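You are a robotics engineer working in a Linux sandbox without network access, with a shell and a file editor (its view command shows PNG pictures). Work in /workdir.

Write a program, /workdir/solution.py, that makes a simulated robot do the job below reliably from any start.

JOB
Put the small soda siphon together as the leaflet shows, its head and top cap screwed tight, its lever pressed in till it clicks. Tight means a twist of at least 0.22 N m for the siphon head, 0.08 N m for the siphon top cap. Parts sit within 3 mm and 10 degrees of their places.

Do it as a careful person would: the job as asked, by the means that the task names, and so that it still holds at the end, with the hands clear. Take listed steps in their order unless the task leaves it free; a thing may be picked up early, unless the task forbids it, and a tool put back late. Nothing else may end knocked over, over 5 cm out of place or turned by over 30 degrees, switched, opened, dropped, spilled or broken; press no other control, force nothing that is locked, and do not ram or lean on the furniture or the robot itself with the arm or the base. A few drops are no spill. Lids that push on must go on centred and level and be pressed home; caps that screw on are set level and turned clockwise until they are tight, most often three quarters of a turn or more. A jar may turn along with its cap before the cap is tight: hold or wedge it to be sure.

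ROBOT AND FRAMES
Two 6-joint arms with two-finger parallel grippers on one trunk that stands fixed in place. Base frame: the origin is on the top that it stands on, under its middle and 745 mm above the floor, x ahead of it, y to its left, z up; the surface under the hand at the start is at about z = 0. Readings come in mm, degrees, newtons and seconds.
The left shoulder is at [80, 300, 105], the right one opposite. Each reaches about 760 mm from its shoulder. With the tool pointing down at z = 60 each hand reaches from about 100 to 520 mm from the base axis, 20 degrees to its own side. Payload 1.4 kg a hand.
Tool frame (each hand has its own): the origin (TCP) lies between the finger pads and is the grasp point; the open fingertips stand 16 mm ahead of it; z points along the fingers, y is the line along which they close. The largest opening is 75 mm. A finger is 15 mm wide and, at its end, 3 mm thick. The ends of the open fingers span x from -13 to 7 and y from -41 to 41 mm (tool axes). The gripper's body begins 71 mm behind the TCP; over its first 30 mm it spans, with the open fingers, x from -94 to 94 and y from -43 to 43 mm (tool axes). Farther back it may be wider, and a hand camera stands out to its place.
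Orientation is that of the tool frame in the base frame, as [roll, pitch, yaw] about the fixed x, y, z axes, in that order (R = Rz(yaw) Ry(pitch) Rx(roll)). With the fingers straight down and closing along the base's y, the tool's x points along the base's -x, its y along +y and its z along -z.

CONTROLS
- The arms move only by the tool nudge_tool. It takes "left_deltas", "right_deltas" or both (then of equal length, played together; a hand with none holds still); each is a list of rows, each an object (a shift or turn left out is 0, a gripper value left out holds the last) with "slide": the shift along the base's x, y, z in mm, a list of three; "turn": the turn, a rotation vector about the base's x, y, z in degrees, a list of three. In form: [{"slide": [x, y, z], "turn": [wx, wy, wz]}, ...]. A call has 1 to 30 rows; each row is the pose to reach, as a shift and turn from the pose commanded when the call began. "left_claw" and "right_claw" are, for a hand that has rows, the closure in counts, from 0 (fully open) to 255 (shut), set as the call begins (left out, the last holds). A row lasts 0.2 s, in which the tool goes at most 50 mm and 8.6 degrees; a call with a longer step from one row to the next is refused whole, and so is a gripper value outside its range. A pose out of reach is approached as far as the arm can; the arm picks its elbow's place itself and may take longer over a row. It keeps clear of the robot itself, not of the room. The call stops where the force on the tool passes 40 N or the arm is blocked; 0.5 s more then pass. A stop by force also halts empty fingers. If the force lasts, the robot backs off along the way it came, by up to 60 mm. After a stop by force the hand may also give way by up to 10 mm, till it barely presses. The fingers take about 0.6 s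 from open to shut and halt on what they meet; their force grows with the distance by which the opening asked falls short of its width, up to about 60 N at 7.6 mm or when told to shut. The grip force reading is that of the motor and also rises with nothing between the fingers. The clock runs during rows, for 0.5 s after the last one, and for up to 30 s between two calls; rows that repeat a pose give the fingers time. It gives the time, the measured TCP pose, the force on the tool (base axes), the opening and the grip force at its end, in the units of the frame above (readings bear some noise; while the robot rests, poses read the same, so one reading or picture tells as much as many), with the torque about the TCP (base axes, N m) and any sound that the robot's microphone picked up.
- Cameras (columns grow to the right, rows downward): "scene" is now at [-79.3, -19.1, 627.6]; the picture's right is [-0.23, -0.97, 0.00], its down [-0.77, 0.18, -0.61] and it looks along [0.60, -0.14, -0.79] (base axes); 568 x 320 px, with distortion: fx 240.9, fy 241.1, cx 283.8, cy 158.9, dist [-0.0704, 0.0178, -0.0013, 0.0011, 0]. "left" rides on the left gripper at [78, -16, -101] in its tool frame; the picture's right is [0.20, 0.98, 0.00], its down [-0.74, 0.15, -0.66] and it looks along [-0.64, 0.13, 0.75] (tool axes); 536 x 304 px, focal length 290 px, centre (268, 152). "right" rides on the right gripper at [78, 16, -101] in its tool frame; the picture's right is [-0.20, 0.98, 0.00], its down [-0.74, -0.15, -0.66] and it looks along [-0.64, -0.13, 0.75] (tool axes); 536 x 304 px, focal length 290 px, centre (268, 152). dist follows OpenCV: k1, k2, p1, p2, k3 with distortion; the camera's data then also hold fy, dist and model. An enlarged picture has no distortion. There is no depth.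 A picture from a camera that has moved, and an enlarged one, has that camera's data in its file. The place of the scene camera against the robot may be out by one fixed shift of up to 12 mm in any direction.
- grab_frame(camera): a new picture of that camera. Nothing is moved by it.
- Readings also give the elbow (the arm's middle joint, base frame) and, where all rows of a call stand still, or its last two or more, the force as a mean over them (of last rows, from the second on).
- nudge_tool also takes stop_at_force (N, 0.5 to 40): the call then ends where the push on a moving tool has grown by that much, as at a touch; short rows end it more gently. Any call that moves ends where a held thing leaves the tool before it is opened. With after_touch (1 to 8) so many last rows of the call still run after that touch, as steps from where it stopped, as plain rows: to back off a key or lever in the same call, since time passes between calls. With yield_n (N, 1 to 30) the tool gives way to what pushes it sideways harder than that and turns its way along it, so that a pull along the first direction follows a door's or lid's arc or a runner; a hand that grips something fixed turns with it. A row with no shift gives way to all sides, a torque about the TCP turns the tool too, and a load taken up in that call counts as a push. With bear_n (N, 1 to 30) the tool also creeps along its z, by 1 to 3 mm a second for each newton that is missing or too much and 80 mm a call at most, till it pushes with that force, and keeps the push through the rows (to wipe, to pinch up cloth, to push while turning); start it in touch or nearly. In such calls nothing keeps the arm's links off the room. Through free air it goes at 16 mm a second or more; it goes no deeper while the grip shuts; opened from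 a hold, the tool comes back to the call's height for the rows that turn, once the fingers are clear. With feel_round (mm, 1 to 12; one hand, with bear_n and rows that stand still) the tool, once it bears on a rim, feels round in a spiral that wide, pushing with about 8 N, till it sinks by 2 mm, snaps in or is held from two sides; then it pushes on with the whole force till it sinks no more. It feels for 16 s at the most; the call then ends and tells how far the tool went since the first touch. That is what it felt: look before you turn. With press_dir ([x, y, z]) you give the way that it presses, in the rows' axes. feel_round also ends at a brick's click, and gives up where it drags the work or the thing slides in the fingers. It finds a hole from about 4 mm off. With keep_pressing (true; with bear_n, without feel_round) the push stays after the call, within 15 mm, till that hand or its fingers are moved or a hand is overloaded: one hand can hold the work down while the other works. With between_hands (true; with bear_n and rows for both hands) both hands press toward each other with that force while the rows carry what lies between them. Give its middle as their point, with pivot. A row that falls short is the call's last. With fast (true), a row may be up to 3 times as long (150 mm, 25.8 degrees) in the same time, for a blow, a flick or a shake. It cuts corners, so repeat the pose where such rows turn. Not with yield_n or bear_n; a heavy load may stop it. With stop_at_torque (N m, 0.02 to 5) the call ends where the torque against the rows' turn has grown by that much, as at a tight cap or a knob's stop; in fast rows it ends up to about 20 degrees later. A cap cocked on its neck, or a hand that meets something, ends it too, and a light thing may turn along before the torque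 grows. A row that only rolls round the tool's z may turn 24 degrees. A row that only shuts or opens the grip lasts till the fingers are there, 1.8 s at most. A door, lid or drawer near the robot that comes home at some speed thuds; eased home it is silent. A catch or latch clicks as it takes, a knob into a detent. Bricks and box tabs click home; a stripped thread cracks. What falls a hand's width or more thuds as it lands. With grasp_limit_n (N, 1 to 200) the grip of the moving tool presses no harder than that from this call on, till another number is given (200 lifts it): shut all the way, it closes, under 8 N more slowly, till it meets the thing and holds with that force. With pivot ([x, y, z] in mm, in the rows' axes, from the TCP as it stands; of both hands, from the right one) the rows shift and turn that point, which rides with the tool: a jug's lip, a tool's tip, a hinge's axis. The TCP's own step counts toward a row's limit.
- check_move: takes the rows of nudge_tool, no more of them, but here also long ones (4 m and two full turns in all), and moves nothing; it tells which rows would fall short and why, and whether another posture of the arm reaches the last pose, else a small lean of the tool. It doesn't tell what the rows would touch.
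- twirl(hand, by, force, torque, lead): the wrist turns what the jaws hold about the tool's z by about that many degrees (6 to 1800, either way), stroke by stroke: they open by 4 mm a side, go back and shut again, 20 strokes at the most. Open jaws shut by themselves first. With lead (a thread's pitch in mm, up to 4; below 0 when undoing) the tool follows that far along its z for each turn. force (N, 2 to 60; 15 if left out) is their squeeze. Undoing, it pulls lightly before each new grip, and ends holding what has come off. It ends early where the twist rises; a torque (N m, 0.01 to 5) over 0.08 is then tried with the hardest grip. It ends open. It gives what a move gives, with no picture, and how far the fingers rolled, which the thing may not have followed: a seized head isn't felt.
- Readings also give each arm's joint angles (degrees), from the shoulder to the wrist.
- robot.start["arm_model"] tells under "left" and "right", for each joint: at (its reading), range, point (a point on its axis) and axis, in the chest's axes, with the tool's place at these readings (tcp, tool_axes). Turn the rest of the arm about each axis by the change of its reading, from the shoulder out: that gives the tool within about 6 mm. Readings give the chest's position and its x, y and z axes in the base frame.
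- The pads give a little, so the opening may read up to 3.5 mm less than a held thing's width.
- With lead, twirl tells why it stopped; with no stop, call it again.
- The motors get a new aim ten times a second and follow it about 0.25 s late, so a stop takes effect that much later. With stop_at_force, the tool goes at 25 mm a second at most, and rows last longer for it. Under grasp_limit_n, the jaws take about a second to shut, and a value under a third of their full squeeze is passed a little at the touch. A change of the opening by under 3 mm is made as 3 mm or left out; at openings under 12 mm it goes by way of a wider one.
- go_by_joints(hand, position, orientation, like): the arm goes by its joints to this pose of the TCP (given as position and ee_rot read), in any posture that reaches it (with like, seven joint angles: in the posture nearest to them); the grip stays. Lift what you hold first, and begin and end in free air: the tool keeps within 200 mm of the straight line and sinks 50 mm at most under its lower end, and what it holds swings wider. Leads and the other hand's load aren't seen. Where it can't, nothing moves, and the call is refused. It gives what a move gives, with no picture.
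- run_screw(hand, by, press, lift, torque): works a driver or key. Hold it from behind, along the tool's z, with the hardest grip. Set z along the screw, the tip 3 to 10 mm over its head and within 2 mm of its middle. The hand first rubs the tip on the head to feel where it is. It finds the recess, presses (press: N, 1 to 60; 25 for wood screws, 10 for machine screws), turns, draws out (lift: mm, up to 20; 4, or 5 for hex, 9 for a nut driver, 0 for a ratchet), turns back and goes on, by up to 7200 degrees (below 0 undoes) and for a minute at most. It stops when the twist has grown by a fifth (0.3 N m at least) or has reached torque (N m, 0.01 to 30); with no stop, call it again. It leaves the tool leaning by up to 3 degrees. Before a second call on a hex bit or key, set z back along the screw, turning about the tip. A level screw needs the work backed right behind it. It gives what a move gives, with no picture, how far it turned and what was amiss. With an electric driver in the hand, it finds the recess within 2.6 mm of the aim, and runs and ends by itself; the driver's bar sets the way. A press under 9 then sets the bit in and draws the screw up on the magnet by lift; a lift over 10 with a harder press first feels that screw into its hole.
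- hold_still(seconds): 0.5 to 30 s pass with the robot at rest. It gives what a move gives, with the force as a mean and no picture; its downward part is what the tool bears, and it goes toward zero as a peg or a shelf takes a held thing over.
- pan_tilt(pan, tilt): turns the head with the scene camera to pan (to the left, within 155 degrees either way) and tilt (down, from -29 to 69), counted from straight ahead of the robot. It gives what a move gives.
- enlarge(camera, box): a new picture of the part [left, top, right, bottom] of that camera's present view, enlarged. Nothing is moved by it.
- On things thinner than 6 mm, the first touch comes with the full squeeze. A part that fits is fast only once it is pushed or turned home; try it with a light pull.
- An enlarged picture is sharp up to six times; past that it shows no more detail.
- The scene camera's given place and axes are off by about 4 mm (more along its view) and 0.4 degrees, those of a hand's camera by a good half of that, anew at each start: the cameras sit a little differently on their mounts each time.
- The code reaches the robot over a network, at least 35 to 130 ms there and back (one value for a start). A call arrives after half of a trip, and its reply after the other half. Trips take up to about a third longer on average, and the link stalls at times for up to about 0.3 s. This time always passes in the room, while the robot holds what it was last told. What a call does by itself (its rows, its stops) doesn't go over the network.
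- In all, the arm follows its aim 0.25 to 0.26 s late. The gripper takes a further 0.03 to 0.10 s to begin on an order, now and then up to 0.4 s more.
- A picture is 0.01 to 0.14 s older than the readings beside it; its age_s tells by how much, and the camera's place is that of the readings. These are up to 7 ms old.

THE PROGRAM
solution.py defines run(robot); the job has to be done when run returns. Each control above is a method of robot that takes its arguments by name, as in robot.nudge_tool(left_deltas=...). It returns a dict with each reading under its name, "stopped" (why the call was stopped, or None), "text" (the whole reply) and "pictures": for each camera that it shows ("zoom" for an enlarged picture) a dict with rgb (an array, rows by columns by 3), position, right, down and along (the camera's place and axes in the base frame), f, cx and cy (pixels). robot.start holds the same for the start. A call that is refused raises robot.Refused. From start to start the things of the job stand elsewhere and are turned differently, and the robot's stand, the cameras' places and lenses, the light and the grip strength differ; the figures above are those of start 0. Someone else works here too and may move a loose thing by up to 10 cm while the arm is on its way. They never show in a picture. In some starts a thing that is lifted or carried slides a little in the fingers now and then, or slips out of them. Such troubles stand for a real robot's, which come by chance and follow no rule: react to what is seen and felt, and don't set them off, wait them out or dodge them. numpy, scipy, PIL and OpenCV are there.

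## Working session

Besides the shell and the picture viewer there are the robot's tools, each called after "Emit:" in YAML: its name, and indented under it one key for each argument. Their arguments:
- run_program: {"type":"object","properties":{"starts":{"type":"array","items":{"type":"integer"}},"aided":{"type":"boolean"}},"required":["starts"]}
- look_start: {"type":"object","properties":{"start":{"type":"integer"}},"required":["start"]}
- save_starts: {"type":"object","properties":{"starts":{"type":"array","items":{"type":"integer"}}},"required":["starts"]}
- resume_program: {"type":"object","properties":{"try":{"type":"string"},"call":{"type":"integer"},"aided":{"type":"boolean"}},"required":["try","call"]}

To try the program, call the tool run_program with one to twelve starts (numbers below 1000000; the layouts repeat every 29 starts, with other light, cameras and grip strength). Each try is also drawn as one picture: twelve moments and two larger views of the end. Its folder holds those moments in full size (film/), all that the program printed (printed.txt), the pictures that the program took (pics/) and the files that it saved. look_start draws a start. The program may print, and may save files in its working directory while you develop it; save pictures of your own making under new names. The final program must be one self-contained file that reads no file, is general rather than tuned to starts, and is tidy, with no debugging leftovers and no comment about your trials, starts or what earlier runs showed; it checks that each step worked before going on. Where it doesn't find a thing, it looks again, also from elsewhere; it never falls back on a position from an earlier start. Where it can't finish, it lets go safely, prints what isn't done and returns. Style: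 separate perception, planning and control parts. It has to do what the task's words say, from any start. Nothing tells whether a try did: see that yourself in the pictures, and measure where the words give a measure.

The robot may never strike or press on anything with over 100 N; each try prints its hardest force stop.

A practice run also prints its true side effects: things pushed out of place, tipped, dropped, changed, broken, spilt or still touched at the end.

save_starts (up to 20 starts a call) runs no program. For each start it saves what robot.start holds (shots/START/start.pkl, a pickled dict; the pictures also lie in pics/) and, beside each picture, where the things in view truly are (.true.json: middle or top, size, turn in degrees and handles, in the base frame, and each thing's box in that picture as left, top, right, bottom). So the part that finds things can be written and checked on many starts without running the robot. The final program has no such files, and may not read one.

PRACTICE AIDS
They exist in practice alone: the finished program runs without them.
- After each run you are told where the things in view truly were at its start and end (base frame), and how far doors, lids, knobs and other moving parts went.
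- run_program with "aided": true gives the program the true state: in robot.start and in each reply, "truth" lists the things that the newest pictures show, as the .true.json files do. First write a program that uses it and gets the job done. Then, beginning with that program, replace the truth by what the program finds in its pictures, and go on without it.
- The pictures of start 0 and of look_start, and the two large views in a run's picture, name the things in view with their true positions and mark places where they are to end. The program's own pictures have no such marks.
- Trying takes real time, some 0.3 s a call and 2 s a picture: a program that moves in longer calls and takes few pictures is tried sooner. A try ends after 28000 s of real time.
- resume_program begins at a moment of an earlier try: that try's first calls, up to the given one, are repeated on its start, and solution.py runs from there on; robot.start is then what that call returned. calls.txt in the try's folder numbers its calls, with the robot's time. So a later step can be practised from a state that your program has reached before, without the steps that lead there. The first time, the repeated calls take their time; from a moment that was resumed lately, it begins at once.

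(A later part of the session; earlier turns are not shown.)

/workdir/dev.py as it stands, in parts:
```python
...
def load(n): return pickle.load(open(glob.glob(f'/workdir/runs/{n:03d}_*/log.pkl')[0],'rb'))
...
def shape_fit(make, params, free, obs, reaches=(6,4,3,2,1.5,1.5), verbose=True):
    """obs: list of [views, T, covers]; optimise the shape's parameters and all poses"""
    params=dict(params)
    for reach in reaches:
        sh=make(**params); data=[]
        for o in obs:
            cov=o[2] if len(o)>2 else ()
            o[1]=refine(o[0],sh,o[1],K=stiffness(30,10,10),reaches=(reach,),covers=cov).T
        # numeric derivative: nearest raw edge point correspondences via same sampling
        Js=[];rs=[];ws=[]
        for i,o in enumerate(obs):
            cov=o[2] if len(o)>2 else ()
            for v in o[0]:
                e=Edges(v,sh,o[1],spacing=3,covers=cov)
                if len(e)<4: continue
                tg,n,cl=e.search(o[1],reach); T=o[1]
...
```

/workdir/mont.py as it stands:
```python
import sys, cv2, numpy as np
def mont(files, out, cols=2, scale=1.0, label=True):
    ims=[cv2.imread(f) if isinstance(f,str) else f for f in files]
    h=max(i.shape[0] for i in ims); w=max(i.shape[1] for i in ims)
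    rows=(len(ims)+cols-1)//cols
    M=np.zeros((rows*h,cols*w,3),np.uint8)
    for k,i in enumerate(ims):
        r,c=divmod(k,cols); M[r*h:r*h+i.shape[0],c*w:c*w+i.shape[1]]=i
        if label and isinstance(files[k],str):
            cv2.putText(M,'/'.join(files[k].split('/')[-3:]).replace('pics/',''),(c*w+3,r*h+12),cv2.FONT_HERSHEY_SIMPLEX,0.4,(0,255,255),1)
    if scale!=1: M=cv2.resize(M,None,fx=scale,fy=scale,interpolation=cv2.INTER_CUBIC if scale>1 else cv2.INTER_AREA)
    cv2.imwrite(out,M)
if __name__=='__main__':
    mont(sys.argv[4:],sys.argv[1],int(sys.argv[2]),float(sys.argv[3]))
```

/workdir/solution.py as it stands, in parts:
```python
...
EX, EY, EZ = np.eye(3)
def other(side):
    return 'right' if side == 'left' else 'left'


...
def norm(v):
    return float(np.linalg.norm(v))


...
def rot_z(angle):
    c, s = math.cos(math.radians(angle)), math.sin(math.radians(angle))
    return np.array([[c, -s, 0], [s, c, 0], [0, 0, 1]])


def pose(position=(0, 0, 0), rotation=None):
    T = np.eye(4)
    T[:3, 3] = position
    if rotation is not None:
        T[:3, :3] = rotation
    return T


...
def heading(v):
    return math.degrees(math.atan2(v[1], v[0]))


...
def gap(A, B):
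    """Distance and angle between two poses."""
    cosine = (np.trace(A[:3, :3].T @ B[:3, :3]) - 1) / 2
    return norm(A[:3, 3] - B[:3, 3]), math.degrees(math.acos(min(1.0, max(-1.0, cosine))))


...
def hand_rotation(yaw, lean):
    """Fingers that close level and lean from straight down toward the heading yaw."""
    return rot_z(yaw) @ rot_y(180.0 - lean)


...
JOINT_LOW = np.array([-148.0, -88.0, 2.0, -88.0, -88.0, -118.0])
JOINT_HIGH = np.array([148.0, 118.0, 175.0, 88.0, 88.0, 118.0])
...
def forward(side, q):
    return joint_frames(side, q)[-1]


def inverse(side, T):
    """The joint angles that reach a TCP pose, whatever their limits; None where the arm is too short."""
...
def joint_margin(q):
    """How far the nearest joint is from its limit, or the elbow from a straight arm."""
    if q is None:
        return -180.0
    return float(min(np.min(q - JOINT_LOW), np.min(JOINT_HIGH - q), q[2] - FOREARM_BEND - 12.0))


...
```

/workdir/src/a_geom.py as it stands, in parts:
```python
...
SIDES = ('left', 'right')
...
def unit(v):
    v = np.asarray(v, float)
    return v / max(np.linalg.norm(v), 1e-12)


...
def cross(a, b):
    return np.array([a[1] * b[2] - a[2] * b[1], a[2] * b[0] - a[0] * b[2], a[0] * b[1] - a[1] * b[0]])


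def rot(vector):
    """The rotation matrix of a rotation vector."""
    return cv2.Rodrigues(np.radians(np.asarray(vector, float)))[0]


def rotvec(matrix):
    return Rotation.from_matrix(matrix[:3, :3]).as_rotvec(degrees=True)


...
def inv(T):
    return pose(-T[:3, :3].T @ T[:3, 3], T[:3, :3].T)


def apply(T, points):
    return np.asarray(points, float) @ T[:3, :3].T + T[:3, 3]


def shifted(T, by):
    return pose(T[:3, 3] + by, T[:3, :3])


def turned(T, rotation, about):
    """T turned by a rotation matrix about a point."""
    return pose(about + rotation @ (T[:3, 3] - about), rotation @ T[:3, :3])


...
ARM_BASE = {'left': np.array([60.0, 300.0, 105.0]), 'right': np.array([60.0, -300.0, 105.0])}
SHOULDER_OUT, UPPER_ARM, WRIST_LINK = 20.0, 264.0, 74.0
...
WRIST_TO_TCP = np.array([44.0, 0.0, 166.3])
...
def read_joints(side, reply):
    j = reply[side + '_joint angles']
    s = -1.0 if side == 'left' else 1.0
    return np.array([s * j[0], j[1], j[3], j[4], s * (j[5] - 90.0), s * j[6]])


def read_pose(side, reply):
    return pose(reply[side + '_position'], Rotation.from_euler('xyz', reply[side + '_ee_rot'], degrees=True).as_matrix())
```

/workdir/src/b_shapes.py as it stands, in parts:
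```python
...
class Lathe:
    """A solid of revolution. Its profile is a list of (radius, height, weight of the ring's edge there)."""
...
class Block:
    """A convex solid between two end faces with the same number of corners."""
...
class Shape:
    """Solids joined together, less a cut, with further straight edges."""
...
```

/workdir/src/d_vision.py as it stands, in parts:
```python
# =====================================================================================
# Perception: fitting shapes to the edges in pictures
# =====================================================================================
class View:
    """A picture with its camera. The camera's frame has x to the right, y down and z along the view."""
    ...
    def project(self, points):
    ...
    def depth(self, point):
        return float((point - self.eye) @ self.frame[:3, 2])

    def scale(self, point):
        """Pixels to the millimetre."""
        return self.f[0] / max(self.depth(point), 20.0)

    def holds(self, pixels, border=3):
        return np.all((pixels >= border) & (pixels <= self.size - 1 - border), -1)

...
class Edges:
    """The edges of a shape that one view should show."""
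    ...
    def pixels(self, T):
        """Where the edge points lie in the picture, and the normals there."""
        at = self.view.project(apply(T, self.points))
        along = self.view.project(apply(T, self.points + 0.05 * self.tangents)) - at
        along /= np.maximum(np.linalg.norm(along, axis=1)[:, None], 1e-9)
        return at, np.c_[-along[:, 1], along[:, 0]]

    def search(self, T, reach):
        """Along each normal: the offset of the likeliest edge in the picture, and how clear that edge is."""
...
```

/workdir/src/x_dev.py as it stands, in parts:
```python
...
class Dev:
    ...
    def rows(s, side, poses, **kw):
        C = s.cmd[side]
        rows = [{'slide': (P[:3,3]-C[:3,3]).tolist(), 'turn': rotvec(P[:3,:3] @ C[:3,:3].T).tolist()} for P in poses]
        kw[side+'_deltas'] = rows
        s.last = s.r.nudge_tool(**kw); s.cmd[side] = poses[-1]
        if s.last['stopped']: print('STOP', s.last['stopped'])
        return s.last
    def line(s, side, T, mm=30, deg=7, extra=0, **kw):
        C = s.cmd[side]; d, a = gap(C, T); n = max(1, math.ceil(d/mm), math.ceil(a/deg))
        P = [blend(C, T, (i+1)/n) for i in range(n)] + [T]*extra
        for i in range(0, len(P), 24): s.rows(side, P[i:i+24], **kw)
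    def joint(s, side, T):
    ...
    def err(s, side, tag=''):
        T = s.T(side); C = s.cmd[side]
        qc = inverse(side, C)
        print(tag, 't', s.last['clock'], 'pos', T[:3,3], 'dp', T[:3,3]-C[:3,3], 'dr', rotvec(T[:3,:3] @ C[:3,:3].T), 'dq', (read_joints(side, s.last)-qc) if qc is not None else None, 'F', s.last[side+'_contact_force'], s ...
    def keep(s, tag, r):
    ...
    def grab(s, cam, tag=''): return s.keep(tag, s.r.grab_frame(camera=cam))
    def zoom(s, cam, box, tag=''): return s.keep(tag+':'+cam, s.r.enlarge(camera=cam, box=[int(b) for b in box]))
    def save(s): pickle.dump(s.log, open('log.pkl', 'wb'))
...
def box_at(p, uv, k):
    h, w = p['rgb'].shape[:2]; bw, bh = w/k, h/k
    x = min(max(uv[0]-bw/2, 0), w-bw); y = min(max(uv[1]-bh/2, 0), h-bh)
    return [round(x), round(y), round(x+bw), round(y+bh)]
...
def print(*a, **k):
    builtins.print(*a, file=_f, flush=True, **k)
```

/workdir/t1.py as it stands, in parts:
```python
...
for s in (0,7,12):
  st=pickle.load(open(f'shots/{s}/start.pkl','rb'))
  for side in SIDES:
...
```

View /workdir/tmp/a.png

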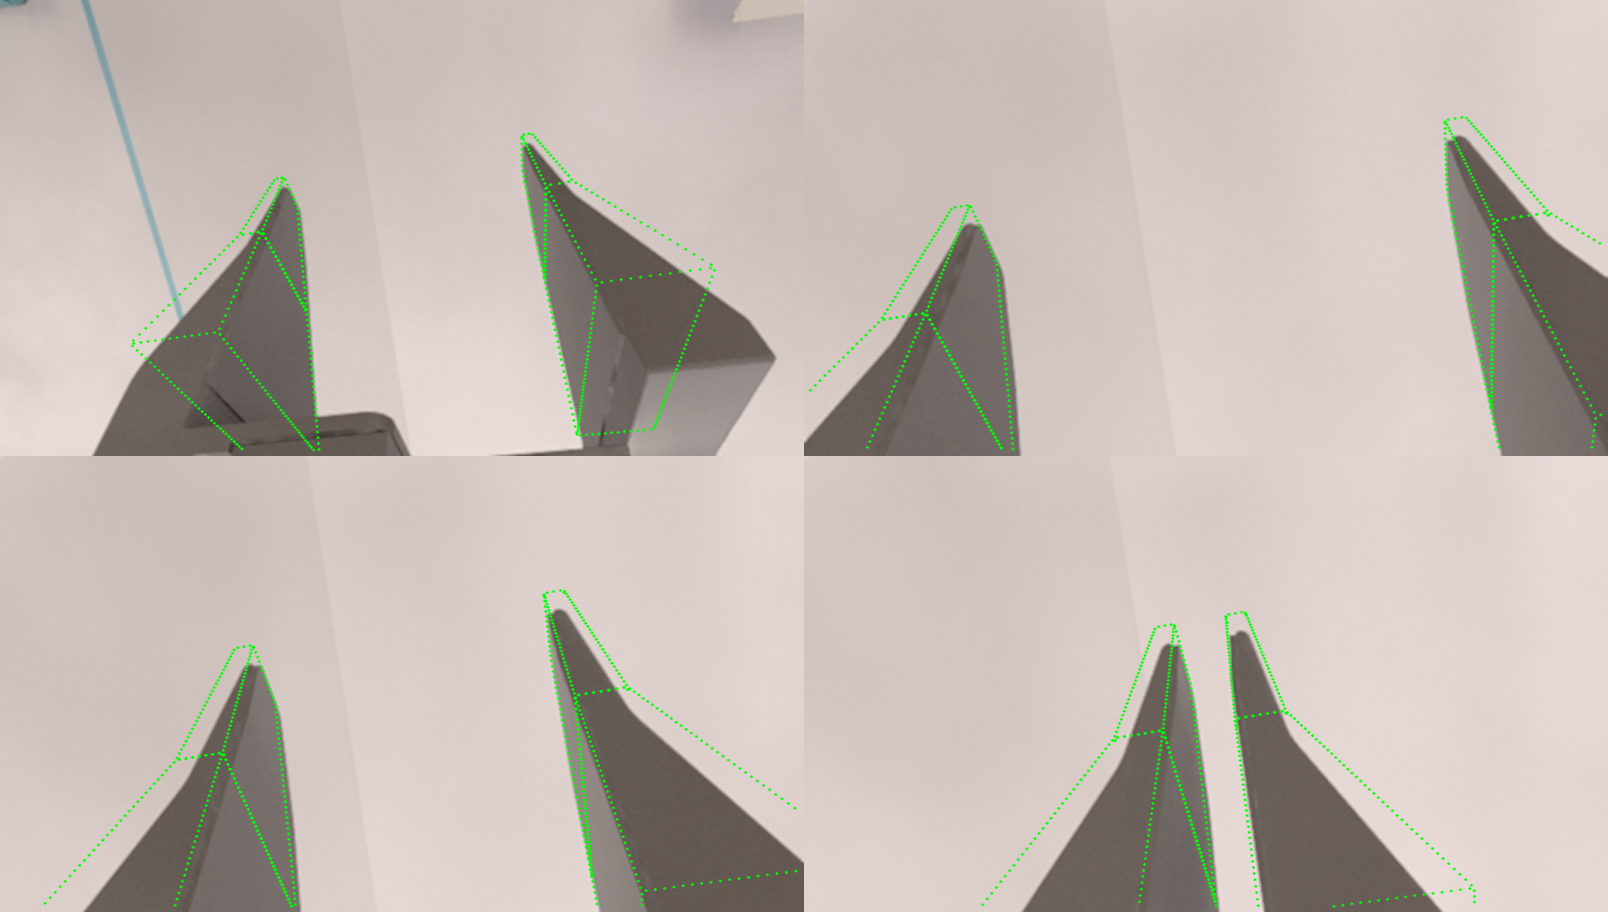

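View /workdir/tmp/b.png

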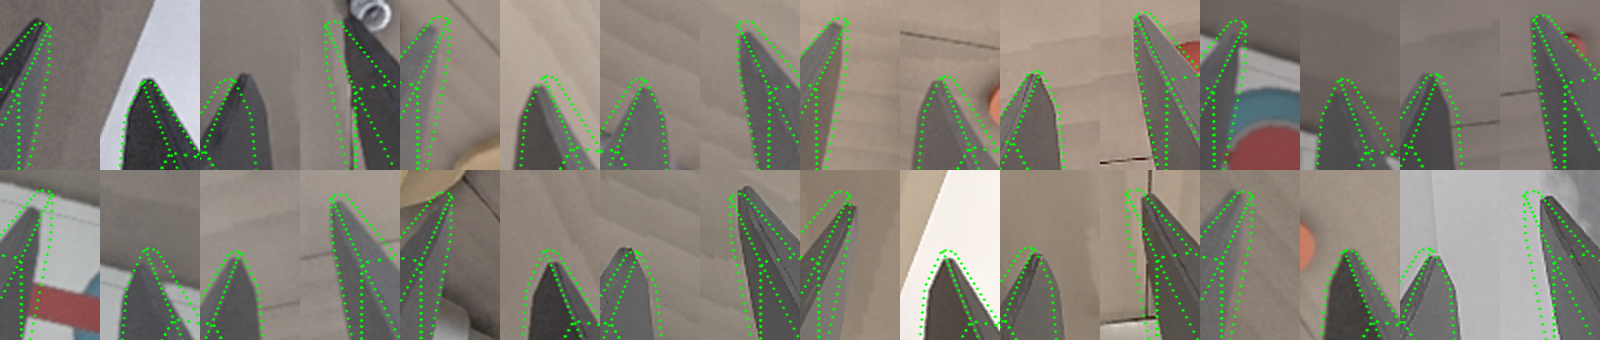

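```bash
cd /workdir; sed -i 's/o\[1\]=refine(o\[0\],sh,o\[1\],K=stiffness(30,10,10),reaches=(reach,),covers=cov).T/o[1]=refine(o[0],sh,o[1],K=stiffness(30,10,10),reaches=(reach,),covers=cov).T/' dev.py
cat > m4.py <<'EOF'
exec(open('dev.py').read())
import inspect
def defaults(f): return {k:v.default for k,v in inspect.signature(f).parameters.items()}
L=load(6)
def flines(w,t0=2.5,zt=15,xb=-6,xf=6,y0=0.3,tm=6.5,zm=-11,ye=2.5,xe=-62,te=24,ze=-56,t2=25,z2=-64,yf=4,xg=6):
    out=[]
    for s in (-1,1):
        h=w/2
        out+=[[(xf,s*(h+t0),zt),(xf+(xg-xf)*.35,s*(h+tm),zm)],[(xf+(xg-xf)*.35,s*(h+tm),zm),(xg,s*(h+te),ze)],[(xg,s*(h+te),ze),(xg,s*(h+t2),z2)],
              [(xf,s*(h+y0),zt),(xg,s*(h+yf),z2)],[(xf,s*(h+y0),zt),(xb,s*h,zt)],[(xb,s*h,zt),(xe,s*(h+ye),-43)],[(xg,s*(h+yf),z2),(xg,s*(h+t2),z2)],[(xf,s*(h+y0),zt),(xf,s*(h+t0),zt)]]
    return np.array(out,float)
NS=[8,14,3,18,4,14,6,2]*2
def pts(w,P):
    Ls=flines(w,**P); p=[];t=[];k=[]
    for i,((a,b),n) in enumerate(zip(Ls,NS)):
        u=(np.arange(n)+.5)/n; p.append(a+u[:,None]*(b-a)); t.append(np.tile(unit(b-a),(n,1))); k+= [i]*n
    return np.vstack(p),np.vstack(t),np.array(k)
obs=[]
for s in range(20):
    st=pickle.load(open(f'shots/{s}/start.pkl','rb'))
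    for side in SIDES:
        v=View(st['pictures'][side]); v.frame=inv(read_pose(side,st))@v.frame; obs.append(dict(side=side,views=[(v,st[side+'_grip_width'])],T=np.eye(4)))
vs=[]
for l in L:
    if l['tag'].startswith('own') and '255' not in l['tag']:
        v=View(l['pic']); v.frame=inv(read_pose('right',l['state']))@v.frame; vs.append((v,l['state']['right_grip_width']))
obs.append(dict(side='right',views=vs,T=np.eye(4)))
P=defaults(flines); free=list(P); P0=dict(P)
def edges(v,w,side):
    e=Edges.__new__(Edges); p,t,k=pts(w,P); e.view=v
    eye=v.eye; sgn=np.where(k<8,-1,1); kk=k%8
    keep=v.holds(v.project(p))&(v.project(p)[:,1]<(v.centre[1]+v.f[0]*.38))
    keep&=~(np.isin(kk,(4,5))&(sgn*eye[1]>w/2-2))
    e.points,e.tangents,e.weights=p[keep],t[keep],np.where(np.isin(kk,(3,6)),.3,1.)[keep]
    return e,keep
for it,reach in enumerate((12,10,8,6,5,4,3,3,2,2,1.5,1.5)):
    n=len(free)+6*len(obs); H=np.zeros((n,n)); g=np.zeros(n); ss=sw=0
    for i,o in enumerate(obs):
        T=o['T']; sl=slice(len(free)+6*i,len(free)+6*i+6); eye=o['views'][0][0].eye
        for v,w in o['views']:
            e,keep=edges(v,w,o['side']); tg,nn,cl=e.search(T,reach*v.f[0]/290)
            world=apply(T,e.points); at=v.project(world); miss=((tg-at)*nn).sum(1)
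            J=np.zeros((len(e),n))
            for k,name in enumerate(free): J[:,k]=((v.project(apply(T,pts(w,{**P,name:P[name]+.01})[0][keep]))-at)*nn).sum(1)*100
            push=np.stack([((v.project(world+.01*d)-at)*nn).sum(1)*100 for d in np.eye(3)],1)
            J[:,sl]=np.c_[push,np.radians(np.cross(world-eye,push))]
            wt=e.weights*cl/(1+(miss/(.4*reach))**2)**2/(.3+.2*reach)**2
            H+=(J.T*wt)@J; g+=J.T@(wt*miss); ss+=(wt*miss**2).sum(); sw+=wt.sum()
        K=np.diag([1/1.5**2]*3+[1/.25**2]*3); H[sl,sl]+=K; g[sl]-=K@np.r_[apply(T,eye)-eye,rotvec(T)]
    for k,name in enumerate(free): H[k,k]+=.5; g[k]-=.5*(P[name]-P0[name])
    d=np.linalg.solve(H,g)
    for k,name in enumerate(free): P[name]+=d[k]
    for i,o in enumerate(obs):
        s=d[len(free)+6*i:len(free)+6*i+6]; eye=o['views'][0][0].eye; o['T']=shifted(turned(o['T'],rot(s[3:]),apply(o['T'],eye)),s[:3])
print({k:round(float(x),2) for k,x in P.items()},(ss/sw)**.5)
for side in SIDES:
    D=np.array([np.r_[o['T'][:3,3],rotvec(o['T'])] for o in obs if o['side']==side]); print(side,D.mean(0),D.std(0),np.abs(D).max(0))
    G=np.array([o['views'][0][0].eye for o in obs if o['side']==side]); E=np.array([apply(inv(o['T']),o['views'][0][0].eye) for o in obs if o['side']==side]); print(' given',G.mean(0),G.std(0),'fitted',E.mean(0),E.std(0))
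ims=[]
for o,j in ((obs[-1],0),(obs[-1],3),(obs[-1],7),(obs[6],0)):
    v,w=o['views'][j]; e,_=edges(v,w,o['side']); im=cv2.resize(np.clip(255*(v.rgb/255.)**.55,0,255).astype(np.uint8)[...,::-1],None,fx=1.4,fy=1.4)
    for p in e.pixels(o['T'])[0]: cv2.circle(im,tuple(int(x) for x in ((p+.5)*1.4-.5)*16),20,(0,255,0),-1,cv2.LINE_AA,4)
    ims.append(im)
mont(ims,'tmp/a.png',2)
EOF
python3 m4.py
```

```text
Traceback (most recent call last):
  File "/workdir/m4.py", line 41, in <module>
    e,keep=edges(v,w,o['side']); tg,nn,cl=e.search(T,reach*v.f[0]/290)
           ~~~~~^^^^^^^^^^^^^^^
  File "/workdir/m4.py", line 30, in edges
    e=Edges.__new__(Edges); p,t,k=pts(w,P); e.view=v
                                  ~~~^^^^^
  File "/workdir/m4.py", line 14, in pts
    Ls=flines(w,**P); p=[];t=[];k=[]
TypeError: flines() got multiple values for argument 'w'
```

View /workdir/tmp/a.png

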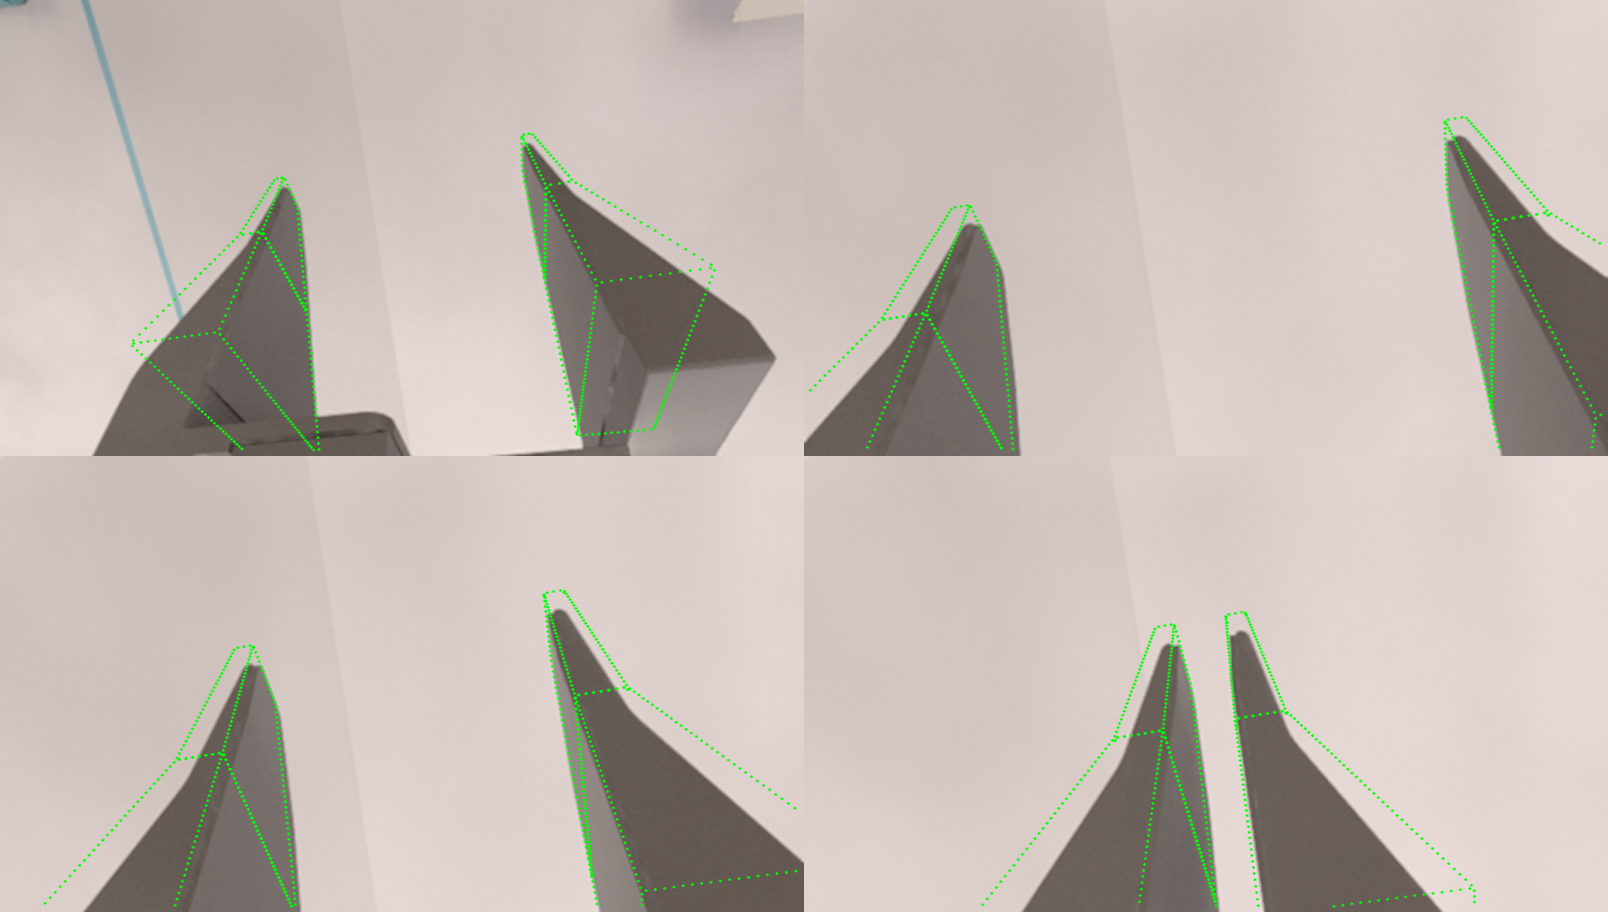

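```bash
cd /workdir; sed -i "s/^P=defaults(flines); /P=defaults(flines); P.pop('w'); /" m4.py; python3 m4.py
```

```text
{'t0': 2.68, 'zt': 14.24, 'xb': -7.18, 'xf': 5.78, 'y0': -0.3, 'tm': 7.46, 'zm': -12.12, 'ye': 2.44, 'xe': -56.83, 'te': 25.16, 'ze': -54.24, 't2': 25.16, 'z2': -61.78, 'yf': 3.7, 'xg': 5.73} 0.21593034660064755
left [ 0.14 -0.27  0.03 -0.01 -0.01 -0.04] [2.   1.42 2.31 0.14 0.13 0.12] [3.69 2.17 5.15 0.26 0.37 0.32]
 given [  78.36  -16.24 -101.1 ] [0.46 0.6  0.2 ] fitted [  78.23  -15.91 -101.14] [1.89 1.27 2.12]
right [ 0.04  0.75 -0.17 -0.05 -0.01  0.  ] [2.53 1.55 2.02 0.1  0.1  0.15] [5.8  3.73 4.68 0.31 0.17 0.4 ]
 given [  78.09   16.49 -101.43] [0.93 0.91 0.43] fitted [  78.03   15.83 -101.27] [2.56 1.16 1.91]
```

```bash
cd /workdir; cat > src/c_parts.py <<'EOF'


# =====================================================================================
# The parts. Each has its origin at its foot and z upward, as it sits in the siphon
# =====================================================================================

def _head():
    body = Lathe([(0, 25, 0), (15.3, 25, 0), (15.3, 1.2, 1), (16.3, 0, 0.6), (20, 0, 1), (20, 30, 1), (13, 33, 0.7),
                  (13, 59, 1), (8.7, 59, 0.8), (8, 58, 0.4), (8, 34, 0), (0, 34, 0)])
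    spout = [rod((14, 0, 24.8), (44, 0, 28.6), 4.0), rod((44, 0, 28.6), (55.5, 0, 13.5), 4.0, 1.0)]
    lines = [[(-12.6, -3.3, 46), (-12.6, 3.3, 46)]]
    for y in (-3.3, 3.3):
        lines += [[(-12.6, y, 46), (-12.6, y, 59)], [(-12.6, y, 59), (-8, y, 59)]]
    return Shape([body] + spout, (0, 0, 35), box(-20, -4, -3.3, 3.3, 46, 70), lines, round_=False)


def _lever():
    ring = Lathe([(3.1, 0, 0), (7.2, 0, 1), (7.2, 4.4, 1), (3.1, 4.4, 1)])
    ends = [[(x, -6.6, 0), (x, 6.6, 0), (x, 6.6, top), (x, -6.6, top)] for x, top in ((20.3, 8.4), (60, 14))]
    return Shape([ring, box(6, 21, -2.65, 2.65, 0, 4.4), Block(*ends)], (22, 0, 4), round_=False)


SHAPES = {
    'bottle': Shape([Lathe([(0, 0, 0), (31, 0, 0.3), (33, 3, 0), (33, 121, 0), (28.8, 137, 0), (14.1, 156.6, 0), (14.1, 172, 0),
                            (14.9, 172, 1), (14.9, 183.5, 0.7), (14.3, 185, 0.5), (9.3, 185, 0.4), (9, 160, 0), (0, 160, 0)])],
                    (0, 0, 178)),
    'seal': Shape([Lathe([(4.5, 0, 0), (8.5, 0, 1), (8.5, 6, 0), (14, 6, 1), (14, 11, 1), (5.6, 11, 0.7), (4.5, 10, 1)])], (0, 0, 8)),
    'tube': Shape([Lathe([(0, 0, 0), (4, 0, 1), (4, 165, 0), (10.8, 165, 1), (10.8, 168, 1), (6, 168, 0.5), (6, 175, 0.5),
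                          (5, 176, 0.5), (0, 176, 0)])], (0, 0, 168)),
    'head': _head(),
    'plunger': Shape([Lathe([(0, 0, 0), (6.8, 0, 1), (6.8, 3, 0), (7, 3, 1), (7, 12.2, 1), (2.55, 12.2, 0.5), (2.55, 37.1, 0.5),
                             (1.7, 38, 0.5), (0, 38, 0)])], (0, 0, 15)),
    'lever': _lever(),
    'spring': Shape([Lathe([(5.0, 0, 0), (6.4, 0, 1), (6.4, 15, 1), (5.0, 15, 1)])], (0, 0, 7.5)),
    'cap': Shape([Lathe([(0, 0, 0), (17, 0, 1), (17, 23.2, 1), (12, 25.7, 0), (6, 27.4, 0), (0, 28, 0)])], (0, 0, 14)),
    'stand': Shape([Lathe([(0, 0, 0), (40, 0, 1), (40, 10, 0.5), (38, 12, 0.5), (21, 12, 0.5), (21, 50, 1), (5, 50, 0.5)])], (0, 0, 25)),
}


def finger_shape(opening, edges=False):
    """Both fingers in the tool's frame: as a cover for what lies behind them, or with the edges that their camera sees."""
    solids, lines = [], []
    for s in (-1, 1):
        def at(x, out, z):
            return x, s * (opening / 2 + out), z

        def section(back, z, inner, outer):
            return [at(back, inner, z), at(6.3, inner, z), at(6.3, outer, z), at(back, outer, z)]
        if edges:
            outer = [at(5.8, 2.7, 14.2), at(5.8, 7.45, -12.1), at(5.7, 25.15, -54.2), at(5.7, 25.15, -61.8)]
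            lines += list(zip(outer, outer[1:]))
            if opening > 40:
                lines += [(at(5.8, -0.3, 14.2), at(-7.2, 0, 14.2)), (at(-7.2, 0, 14.2), at(-42, 1.7, -26))]
        else:
            middle = section(-31, -12, 0.5, 8.2)
            solids += [Block(section(-7.7, 15, -0.4, 3.2), middle, 0), Block(middle, section(-75, -62, 2.5, 29), 0)]
    return Shape(solids or [box(0, 1, 0, 1, -200, -199, 0)], (0, 0, -5), lines=lines, round_=False)
EOF
cat > src/e_collide.py <<'EOF'


# =====================================================================================
# Planning: the arms as balls, the things round them as distance functions
# =====================================================================================

LINK_BALLS = [
    [(0, 0, 60, 40), (0, 0, 110, 34), (0, 0, 160, 34), (0, 0, 210, 42), (0, 0, 264, 50)],
    [(-55, 0, 10, 48), (-60, 0, 60, 40), (-60, 0, 110, 32), (-60, 0, 155, 30), (-60, 0, 200, 32), (-60, 0, 245, 42)],
    [(-10, 0, 35, 30), (-55, 0, 40, 28), (-62, 0, 74, 40)],
    [(0, 0, 0, 33), (0, 0, 35, 31), (0, 0, 60, 30)],
]
FIRST_WRIST_BALL = len(LINK_BALLS[0]) + len(LINK_BALLS[1])
FIRST_HAND_BALL = sum(len(b) for b in LINK_BALLS)


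def hand_balls(opening):
    """The gripper with its camera, in the tool's frame. The fingers' balls come last."""
    balls = [(x, y, -82, 20) for x in (-76, -44, -12) for y in (-26, 0, 26)]
    balls += [(10, 0, -112, 18), (40, 0, -108, 22), (80, -14, -103, 19), (80, 14, -103, 19)]
    for s in (-1, 1):
        finger = [(x, 15, -55, 14) for x in (-79, -55, -30, -6)]
        finger += [(-47, 9, -38, 10), (-26, 9, -36, 11), (-3, 9, -36, 10), (-30, 5, -21, 7), (-15, 5, -20, 7), (0, 5, -20, 7)]
        finger += [(-17, 3, -6, 5), (-7, 3, -6, 5), (2, 3, -6, 5), (-10, 2, 4, 4), (3, 2, 4, 4), (-4, 1.5, 13, 2.5), (4.5, 1.5, 13, 2.5)]
        balls += [(x, s * (opening / 2 + y), z, r) for x, y, z, r in finger]
    return np.array(balls, float)


FIRST_FINGER_BALL = FIRST_HAND_BALL + 13


def _turns(angles, axis):
    c, s = np.cos(np.radians(angles)), np.sin(np.radians(angles))
    i, j = (axis + 1) % 3, (axis + 2) % 3
    R = np.zeros((len(angles), 3, 3))
    R[:, axis, axis], R[:, i, i], R[:, j, j], R[:, i, j], R[:, j, i] = 1, c, c, -s, s
    return R


def arm_balls(side, joints, hand):
    """Centres (postures x balls x 3) and radii of an arm's balls, with those of its hand and load."""
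    q = np.atleast_2d(joints)
    swing = _turns(q[:, 0], 2)
    R = [swing @ _turns(q[:, 1:k].sum(1), 1) for k in (2, 3, 4)]
    R.append(R[2] @ _turns(q[:, 4], 0) @ _turns(q[:, 5], 2))
    p = [ARM_BASE[side] + SHOULDER_OUT * swing[:, :, 0]]
    for turn, step in zip(R, ((0, 0, UPPER_ARM), (-60, 0, 245), (0, 0, WRIST_LINK), WRIST_TO_TCP)):
        p.append(p[-1] + turn @ np.array(step, float))
    groups = [np.array(b, float) for b in LINK_BALLS] + [hand]
    centres = [at[:, None] + b[:, :3] @ turn.transpose(0, 2, 1) for at, turn, b in zip(p, R + R[-1:], groups)]
    return np.concatenate(centres, 1), np.concatenate([b[:, 3] for b in groups])


class Column:
    """An upright cylinder."""

    def __init__(self, at, radius, top, foot=-50.0):
        self.at, self.radius, self.top, self.foot = np.array(at[:2], float), radius, top, foot

    def distance(self, p):
        out = np.hypot(p[..., 0] - self.at[0], p[..., 1] - self.at[1]) - self.radius
        up = np.maximum(p[..., 2] - self.top, self.foot - p[..., 2])
        return np.where((out > 0) & (up > 0), np.hypot(out, up), np.maximum(out, up))


class Planes:
    """A convex solid, given by its faces' outward normals and offsets."""

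    def __init__(self, planes, T=None):
        self.planes = np.array(planes, float).reshape(-1, 4) @ (np.eye(4) if T is None else inv(T))

    def distance(self, p):
        return (p @ self.planes[:, :3].T + self.planes[:, 3]).max(-1)


class Balls:
    def __init__(self, centres, radii):
        self.centres, self.radii = np.array(centres, float), np.array(radii, float)

    def distance(self, p):
        flat = p.reshape(-1, 3)
        square = (flat * flat).sum(1)[:, None] - 2 * flat @ self.centres.T + (self.centres ** 2).sum(1)
        return (np.sqrt(np.maximum(square, 0)) - self.radii).min(1).reshape(p.shape[:-1])
EOF
cat > m5.py <<'EOF'
exec(open('dev.py').read()); exec(open('src/e_collide.py').read())
ims=[]
def overlay(v,st,k):
    im=cv2.resize(v.rgb[...,::-1],None,fx=k,fy=k,interpolation=cv2.INTER_CUBIC)
    for side in SIDES:
        C,r=arm_balls(side,read_joints(side,st),hand_balls(st[side+'_grip_width']))
        for c,rr in zip(C[0],r):
            if v.depth(c)>50: cv2.circle(im,tuple(int(x) for x in (v.project(c)+.5)*k),int(rr*v.scale(c)*k),(0,255,0),1,cv2.LINE_AA)
    return im
for s in (1,12):
    st=pickle.load(open(f'shots/{s}/start.pkl','rb')); ims.append(overlay(View(st['pictures']['scene']),st,1.45))
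for l in [l for l in load(6) if l['tag'].startswith('grip') and ':' in l['tag']][0::2]: ims.append(overlay(View(l['pic']),l['state'],1.45))
mont(ims,'tmp/a.png',2)
EOF
python3 m5.py
```

```text
(no output)
```

View /workdir/tmp/a.png

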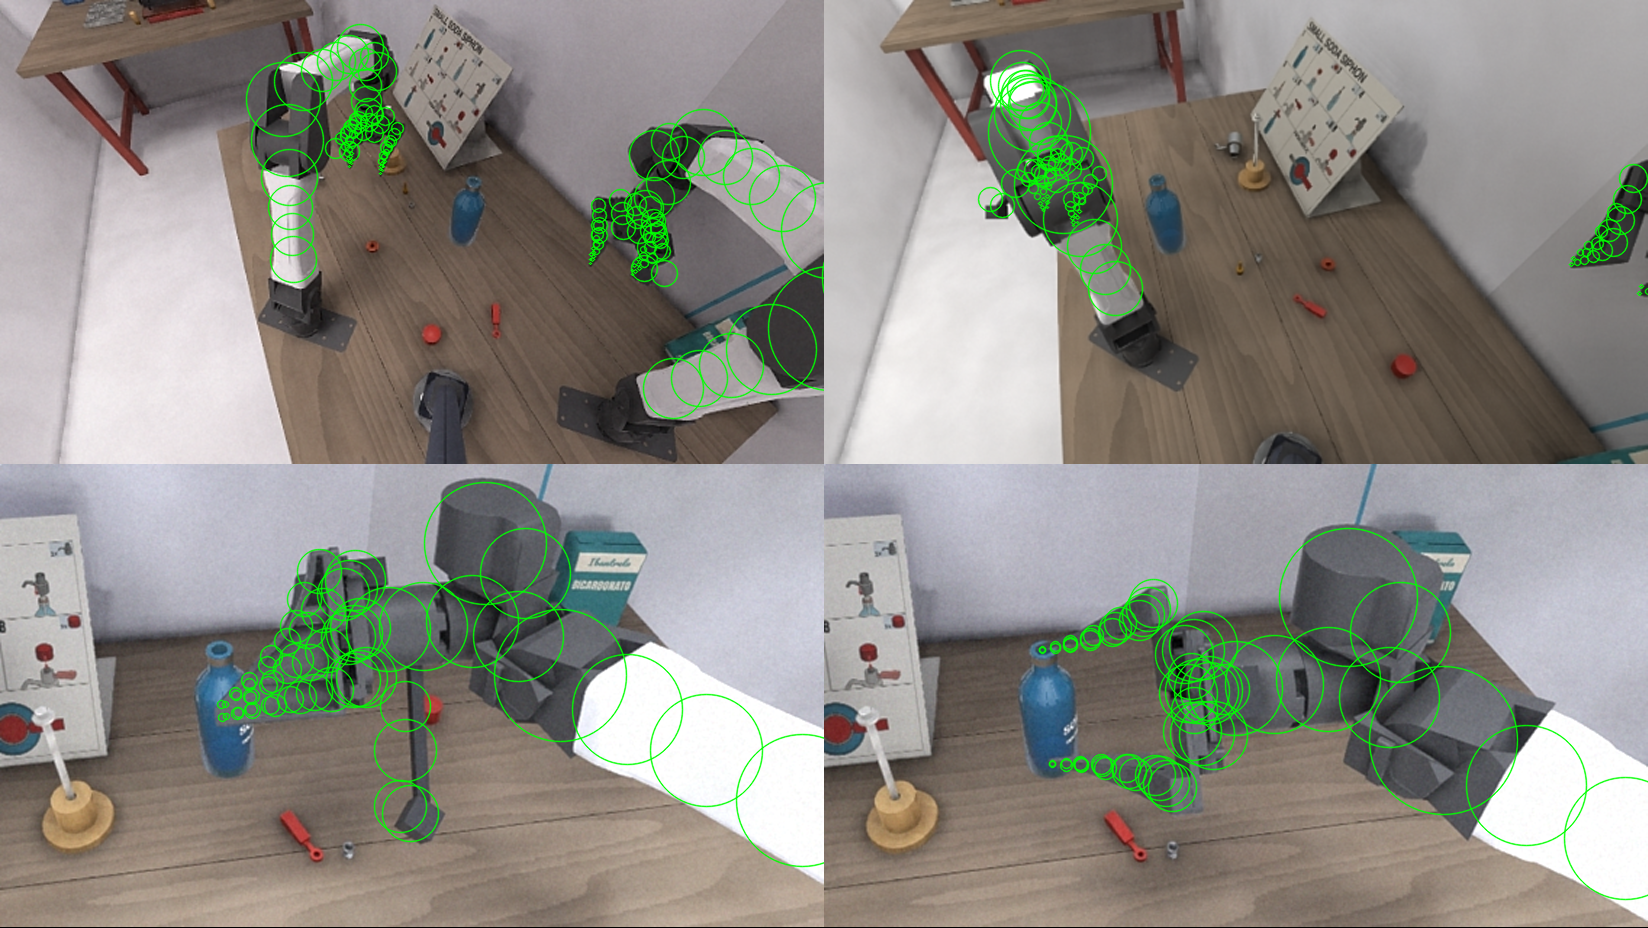

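```bash
cd /workdir; python3 - <<'EOF'
s=open('src/e_collide.py').read()
s=s.replace('''def hand_balls(opening):''','''def hand_balls(side, opening):''')
s=s.replace('''    balls += [(10, 0, -112, 18), (40, 0, -108, 22), (80, -14, -103, 19), (80, 14, -103, 19)]
''','''    beside = -1 if side == 'left' else 1
    balls += [(x, beside * (x + 44) / 7.5, -112, r) for x, r in ((5, 14), (30, 13), (55, 13), (84, 20))]
''')
s+='''

TRUNK = [Column((0, 0), 48, 60), Balls([(-z / 8, 0, z) for z in range(60, 660, 30)], [32] * 20)]
BASE_COLUMN = {side: Column(ARM_BASE[side], 50, 140) for side in SIDES}


def self_clearance(side, centres, radii):
    """How far an arm's wrist and hand stay from its own base and upper arm."""
    ends, sizes = centres[:, FIRST_WRIST_BALL + 1:], radii[FIRST_WRIST_BALL + 1:]
    upper = len(LINK_BALLS[0])
    between = np.linalg.norm(ends[:, :, None] - centres[:, None, :upper], axis=3) - radii[:upper]
    return (np.minimum(between.min(2), BASE_COLUMN[side].distance(ends)) - sizes).min(1)


class Space:
    """What one arm, with what it holds, has to keep clear of. Obstacles come as (obstacle, margin, whether fingers count)."""

    def __init__(self, side, hand, obstacles):
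        self.side, self.hand, self.obstacles = side, hand, obstacles

    def gaps(self, joints):
        """For each posture and obstacle: the free distance beyond the margin. The arm itself is the last obstacle."""
        centres, radii = arm_balls(self.side, joints, self.hand)
        found = []
        for obstacle, margin, fingers in self.obstacles:
            n = None if fingers else FIRST_FINGER_BALL
            found.append((obstacle.distance(centres[:, :n]) - radii[:n]).min(1) - margin)
        return np.stack(found + [self_clearance(self.side, centres, radii) - 8], 1)

    def clearance(self, joints):
        return self.gaps(joints).min(1)


JOINT_SWEEP = np.array([8.0, 8.0, 7.0, 4.5, 3.5, 2.5])


def between_joints(a, b, step=14.0):
    n = max(1, math.ceil(norm((b - a) * JOINT_SWEEP) / step))
    return a + (b - a) * np.linspace(0, 1, n + 1)[:, None]


def plan_path(space, start, goal, margin, effort=500):
    """Corners of a path in the joints that keeps the margin, or near its ends as much as these do; None if there is none."""
    ends = np.array([start, goal])
    slack = np.minimum(space.gaps(ends), margin) - 2.0

    def free(a, b):
        q = between_joints(a, b)
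        away = np.linalg.norm((q[:, None] - ends) * JOINT_SWEEP, axis=2)
        needed = np.minimum((slack + 0.08 * np.maximum(away - 20, 0)[:, :, None]).min(1), margin)
        return bool(np.all(space.gaps(q) >= needed))

    if free(start, goal):
        return [start, goal]
    rng = np.random.default_rng(int(abs(start.sum() * 100)))
    low, high = JOINT_LOW + 4, JOINT_HIGH - 4
    low[2] = 30.0
    trees = [([start], [-1]), ([goal], [-1])]

    def grow(tree, target, stride):
        nodes, parents = tree
        i = int(np.argmin(np.linalg.norm((np.array(nodes) - target) * JOINT_SWEEP, axis=1)))
        length = norm((target - nodes[i]) * JOINT_SWEEP)
        new = target if length <= stride else nodes[i] + (target - nodes[i]) * stride / length
        if not free(nodes[i], new):
            return None
        nodes.append(new)
        parents.append(i)
        return new

    def branch(tree):
        nodes, parents = tree
        chain = [len(nodes) - 1]
        while parents[chain[-1]] >= 0:
            chain.append(parents[chain[-1]])
        return [nodes[i] for i in chain]

    for turn in range(effort):
        centre = start + (goal - start) * rng.random() + (0, -15, -10, 0, 0, 0)
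        sample = np.clip(centre + rng.normal(size=6) * (15 + 0.12 * turn), low, high)
        new = grow(trees[turn % 2], sample, 260.0)
        if new is not None and grow(trees[1 - turn % 2], new, 1e9) is not None:
            path = branch(trees[0])[::-1] + branch(trees[1])[1:]
            for _ in range(25):
                dense = np.vstack([between_joints(a, b, 60.0)[:-1] for a, b in zip(path, path[1:])] + [goal])
                owner = np.concatenate([np.full(len(between_joints(a, b, 60.0)) - 1, k) for k, (a, b) in enumerate(zip(path, path[1:]))])
                i, j = np.sort(rng.integers(0, len(owner), 2))
                if owner[i] < owner[j] and free(dense[i], dense[j]):
                    path = path[:owner[i] + 1] + [dense[i], dense[j]] + path[owner[j] + 1:]
            return path
    return None
'''
open('src/e_collide.py','w').write(s)
EOF
cat >> src/x_dev.py <<'EOF'
def truth_obstacles(T, wallx):
    O = [(Planes([0,0,1,0]), 0, True), (Planes([-1,0,0,wallx]), 10, True)] + [(t,5,True) for t in TRUNK]
    for n,t in T.items():
        c=t['centre']; s=t['size']
        if 'leaflet' in n or 'box' in n:
            b=box(-s[0]/2,s[0]/2,-s[1]/2,s[1]/2,-50,s[2]); O.append((Planes(b.planes,pose((c[0],c[1],0),rot_z(t['yaw']))),0,True))
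        else: O.append((Column(c,max(s[:2])/2,t['foot_top_z'][1]),0,True))
    return O
def dev_follow(d, side, path, **kw):
    Q=np.vstack([between_joints(a,b,5)[1:] for a,b in zip(path,path[1:])])
    F=[forward(side,q) for q in Q]; P=[]; last=forward(side,path[0]); d.cmd[side]=last
    for i,T in enumerate(F):
        if i==len(F)-1 or gap(last,F[i+1])[0]>35 or gap(last,F[i+1])[1]>8: P.append(T); last=T
    for i in range(0,len(P),20): d.rows(side,P[i:i+20],**kw)
EOF
cat > exp.py <<'EOF'
def run(robot):
    d = Dev(robot); rng=np.random.default_rng(1)
    T={t['name']:t for t in robot.start['truth']}
    for side in SIDES:
        C=d.T(side); d.line(side,pose(C[:3,3]+(0,0,50),C[:3,:3])); d.line(side,pose(C[:3,3]*(1,1,0)+(0,0,280),hand_rotation(0,36)))
    d.joint('left',pose((150,560,300),hand_rotation(70,45)))
    for pan in (25,-25):
        r=robot.pan_tilt(pan=pan,tilt=55); p=robot.grab_frame(camera='scene'); T.update({t['name']:t for t in p['truth']})
    O=truth_obstacles(T,660); print(list(T))
    names={'cap':'siphon top cap','plunger':'valve plunger','bottle':'small siphon bottle','seal':'neck seal','lever':'siphon lever'}
    for side,count in (('right',45),('left',30)):
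        o=other(side); C,r=arm_balls(o,read_joints(o,d.last),hand_balls(o,75))
        sp=Space(side,hand_balls(side,75),O+[(Balls(C[0],r),10,True),(BASE_COLUMN[o],5,True)])
        n=0
        while n<count:
            name=rng.choice(['cap','plunger','bottle','bottle','seal'])
            if names[name] not in T: continue
            X=np.array(T[names[name]]['centre'],float); X[2]=SHAPES[name].middle[2]
            yaw=heading(X-ARM_BASE[side])+rng.uniform(-100,100); R=hand_rotation(yaw,rng.uniform(0,45)); back=rng.uniform(55,70)
            G=pose(X-R[:,2]*back*.7+EZ*back*.3,R); q=inverse(side,G)
            if joint_margin(q)<6 or sp.clearance(q)[0]<18: continue
            t=time.time(); path=plan_path(sp,read_joints(side,d.last),q,25); print('plan',time.time()-t,None if path is None else len(path))
            if path is None: continue
            dev_follow(d,side,path); prev=read_joints(side,d.last); d.rows(side,[d.cmd[side]]); d.err(side,name)
            if gap(d.T(side),G)[1]>3: print(d.last['text'][:300])
            p=View(robot.start['pictures'][side]); V=View(robot.start['pictures'][side], d.T(side)@inv(read_pose(side,robot.start))@p.frame)
            d.zoom(side,box_at(robot.start['pictures'][side],V.project(X),2.2),name); d.log[-1].update(X=X,came=path[-1]-path[-2],side=side,name=name); n+=1
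        home=inverse(side,pose((300,-300 if side=='right' else 300,330),hand_rotation(0,60)))
        path=plan_path(sp,read_joints(side,d.last),home,25); dev_follow(d,side,path)
        for c in (0,215):
            d.rows(side,[d.cmd[side]],**{side+'_claw':c}); d.grab(side,'own'); d.zoom(side,[134,50,402,202],'own')
        d.rows(side,[d.cmd[side]],**{side+'_claw':0})
    d.save()
EOF
cat > build.sh <<'EOF'
cd /workdir; cat src/[a-w]_*.py src/x_dev.py exp.py > solution.py; python3 -m py_compile solution.py
EOF
sh build.sh
```

```text
(no output)
```

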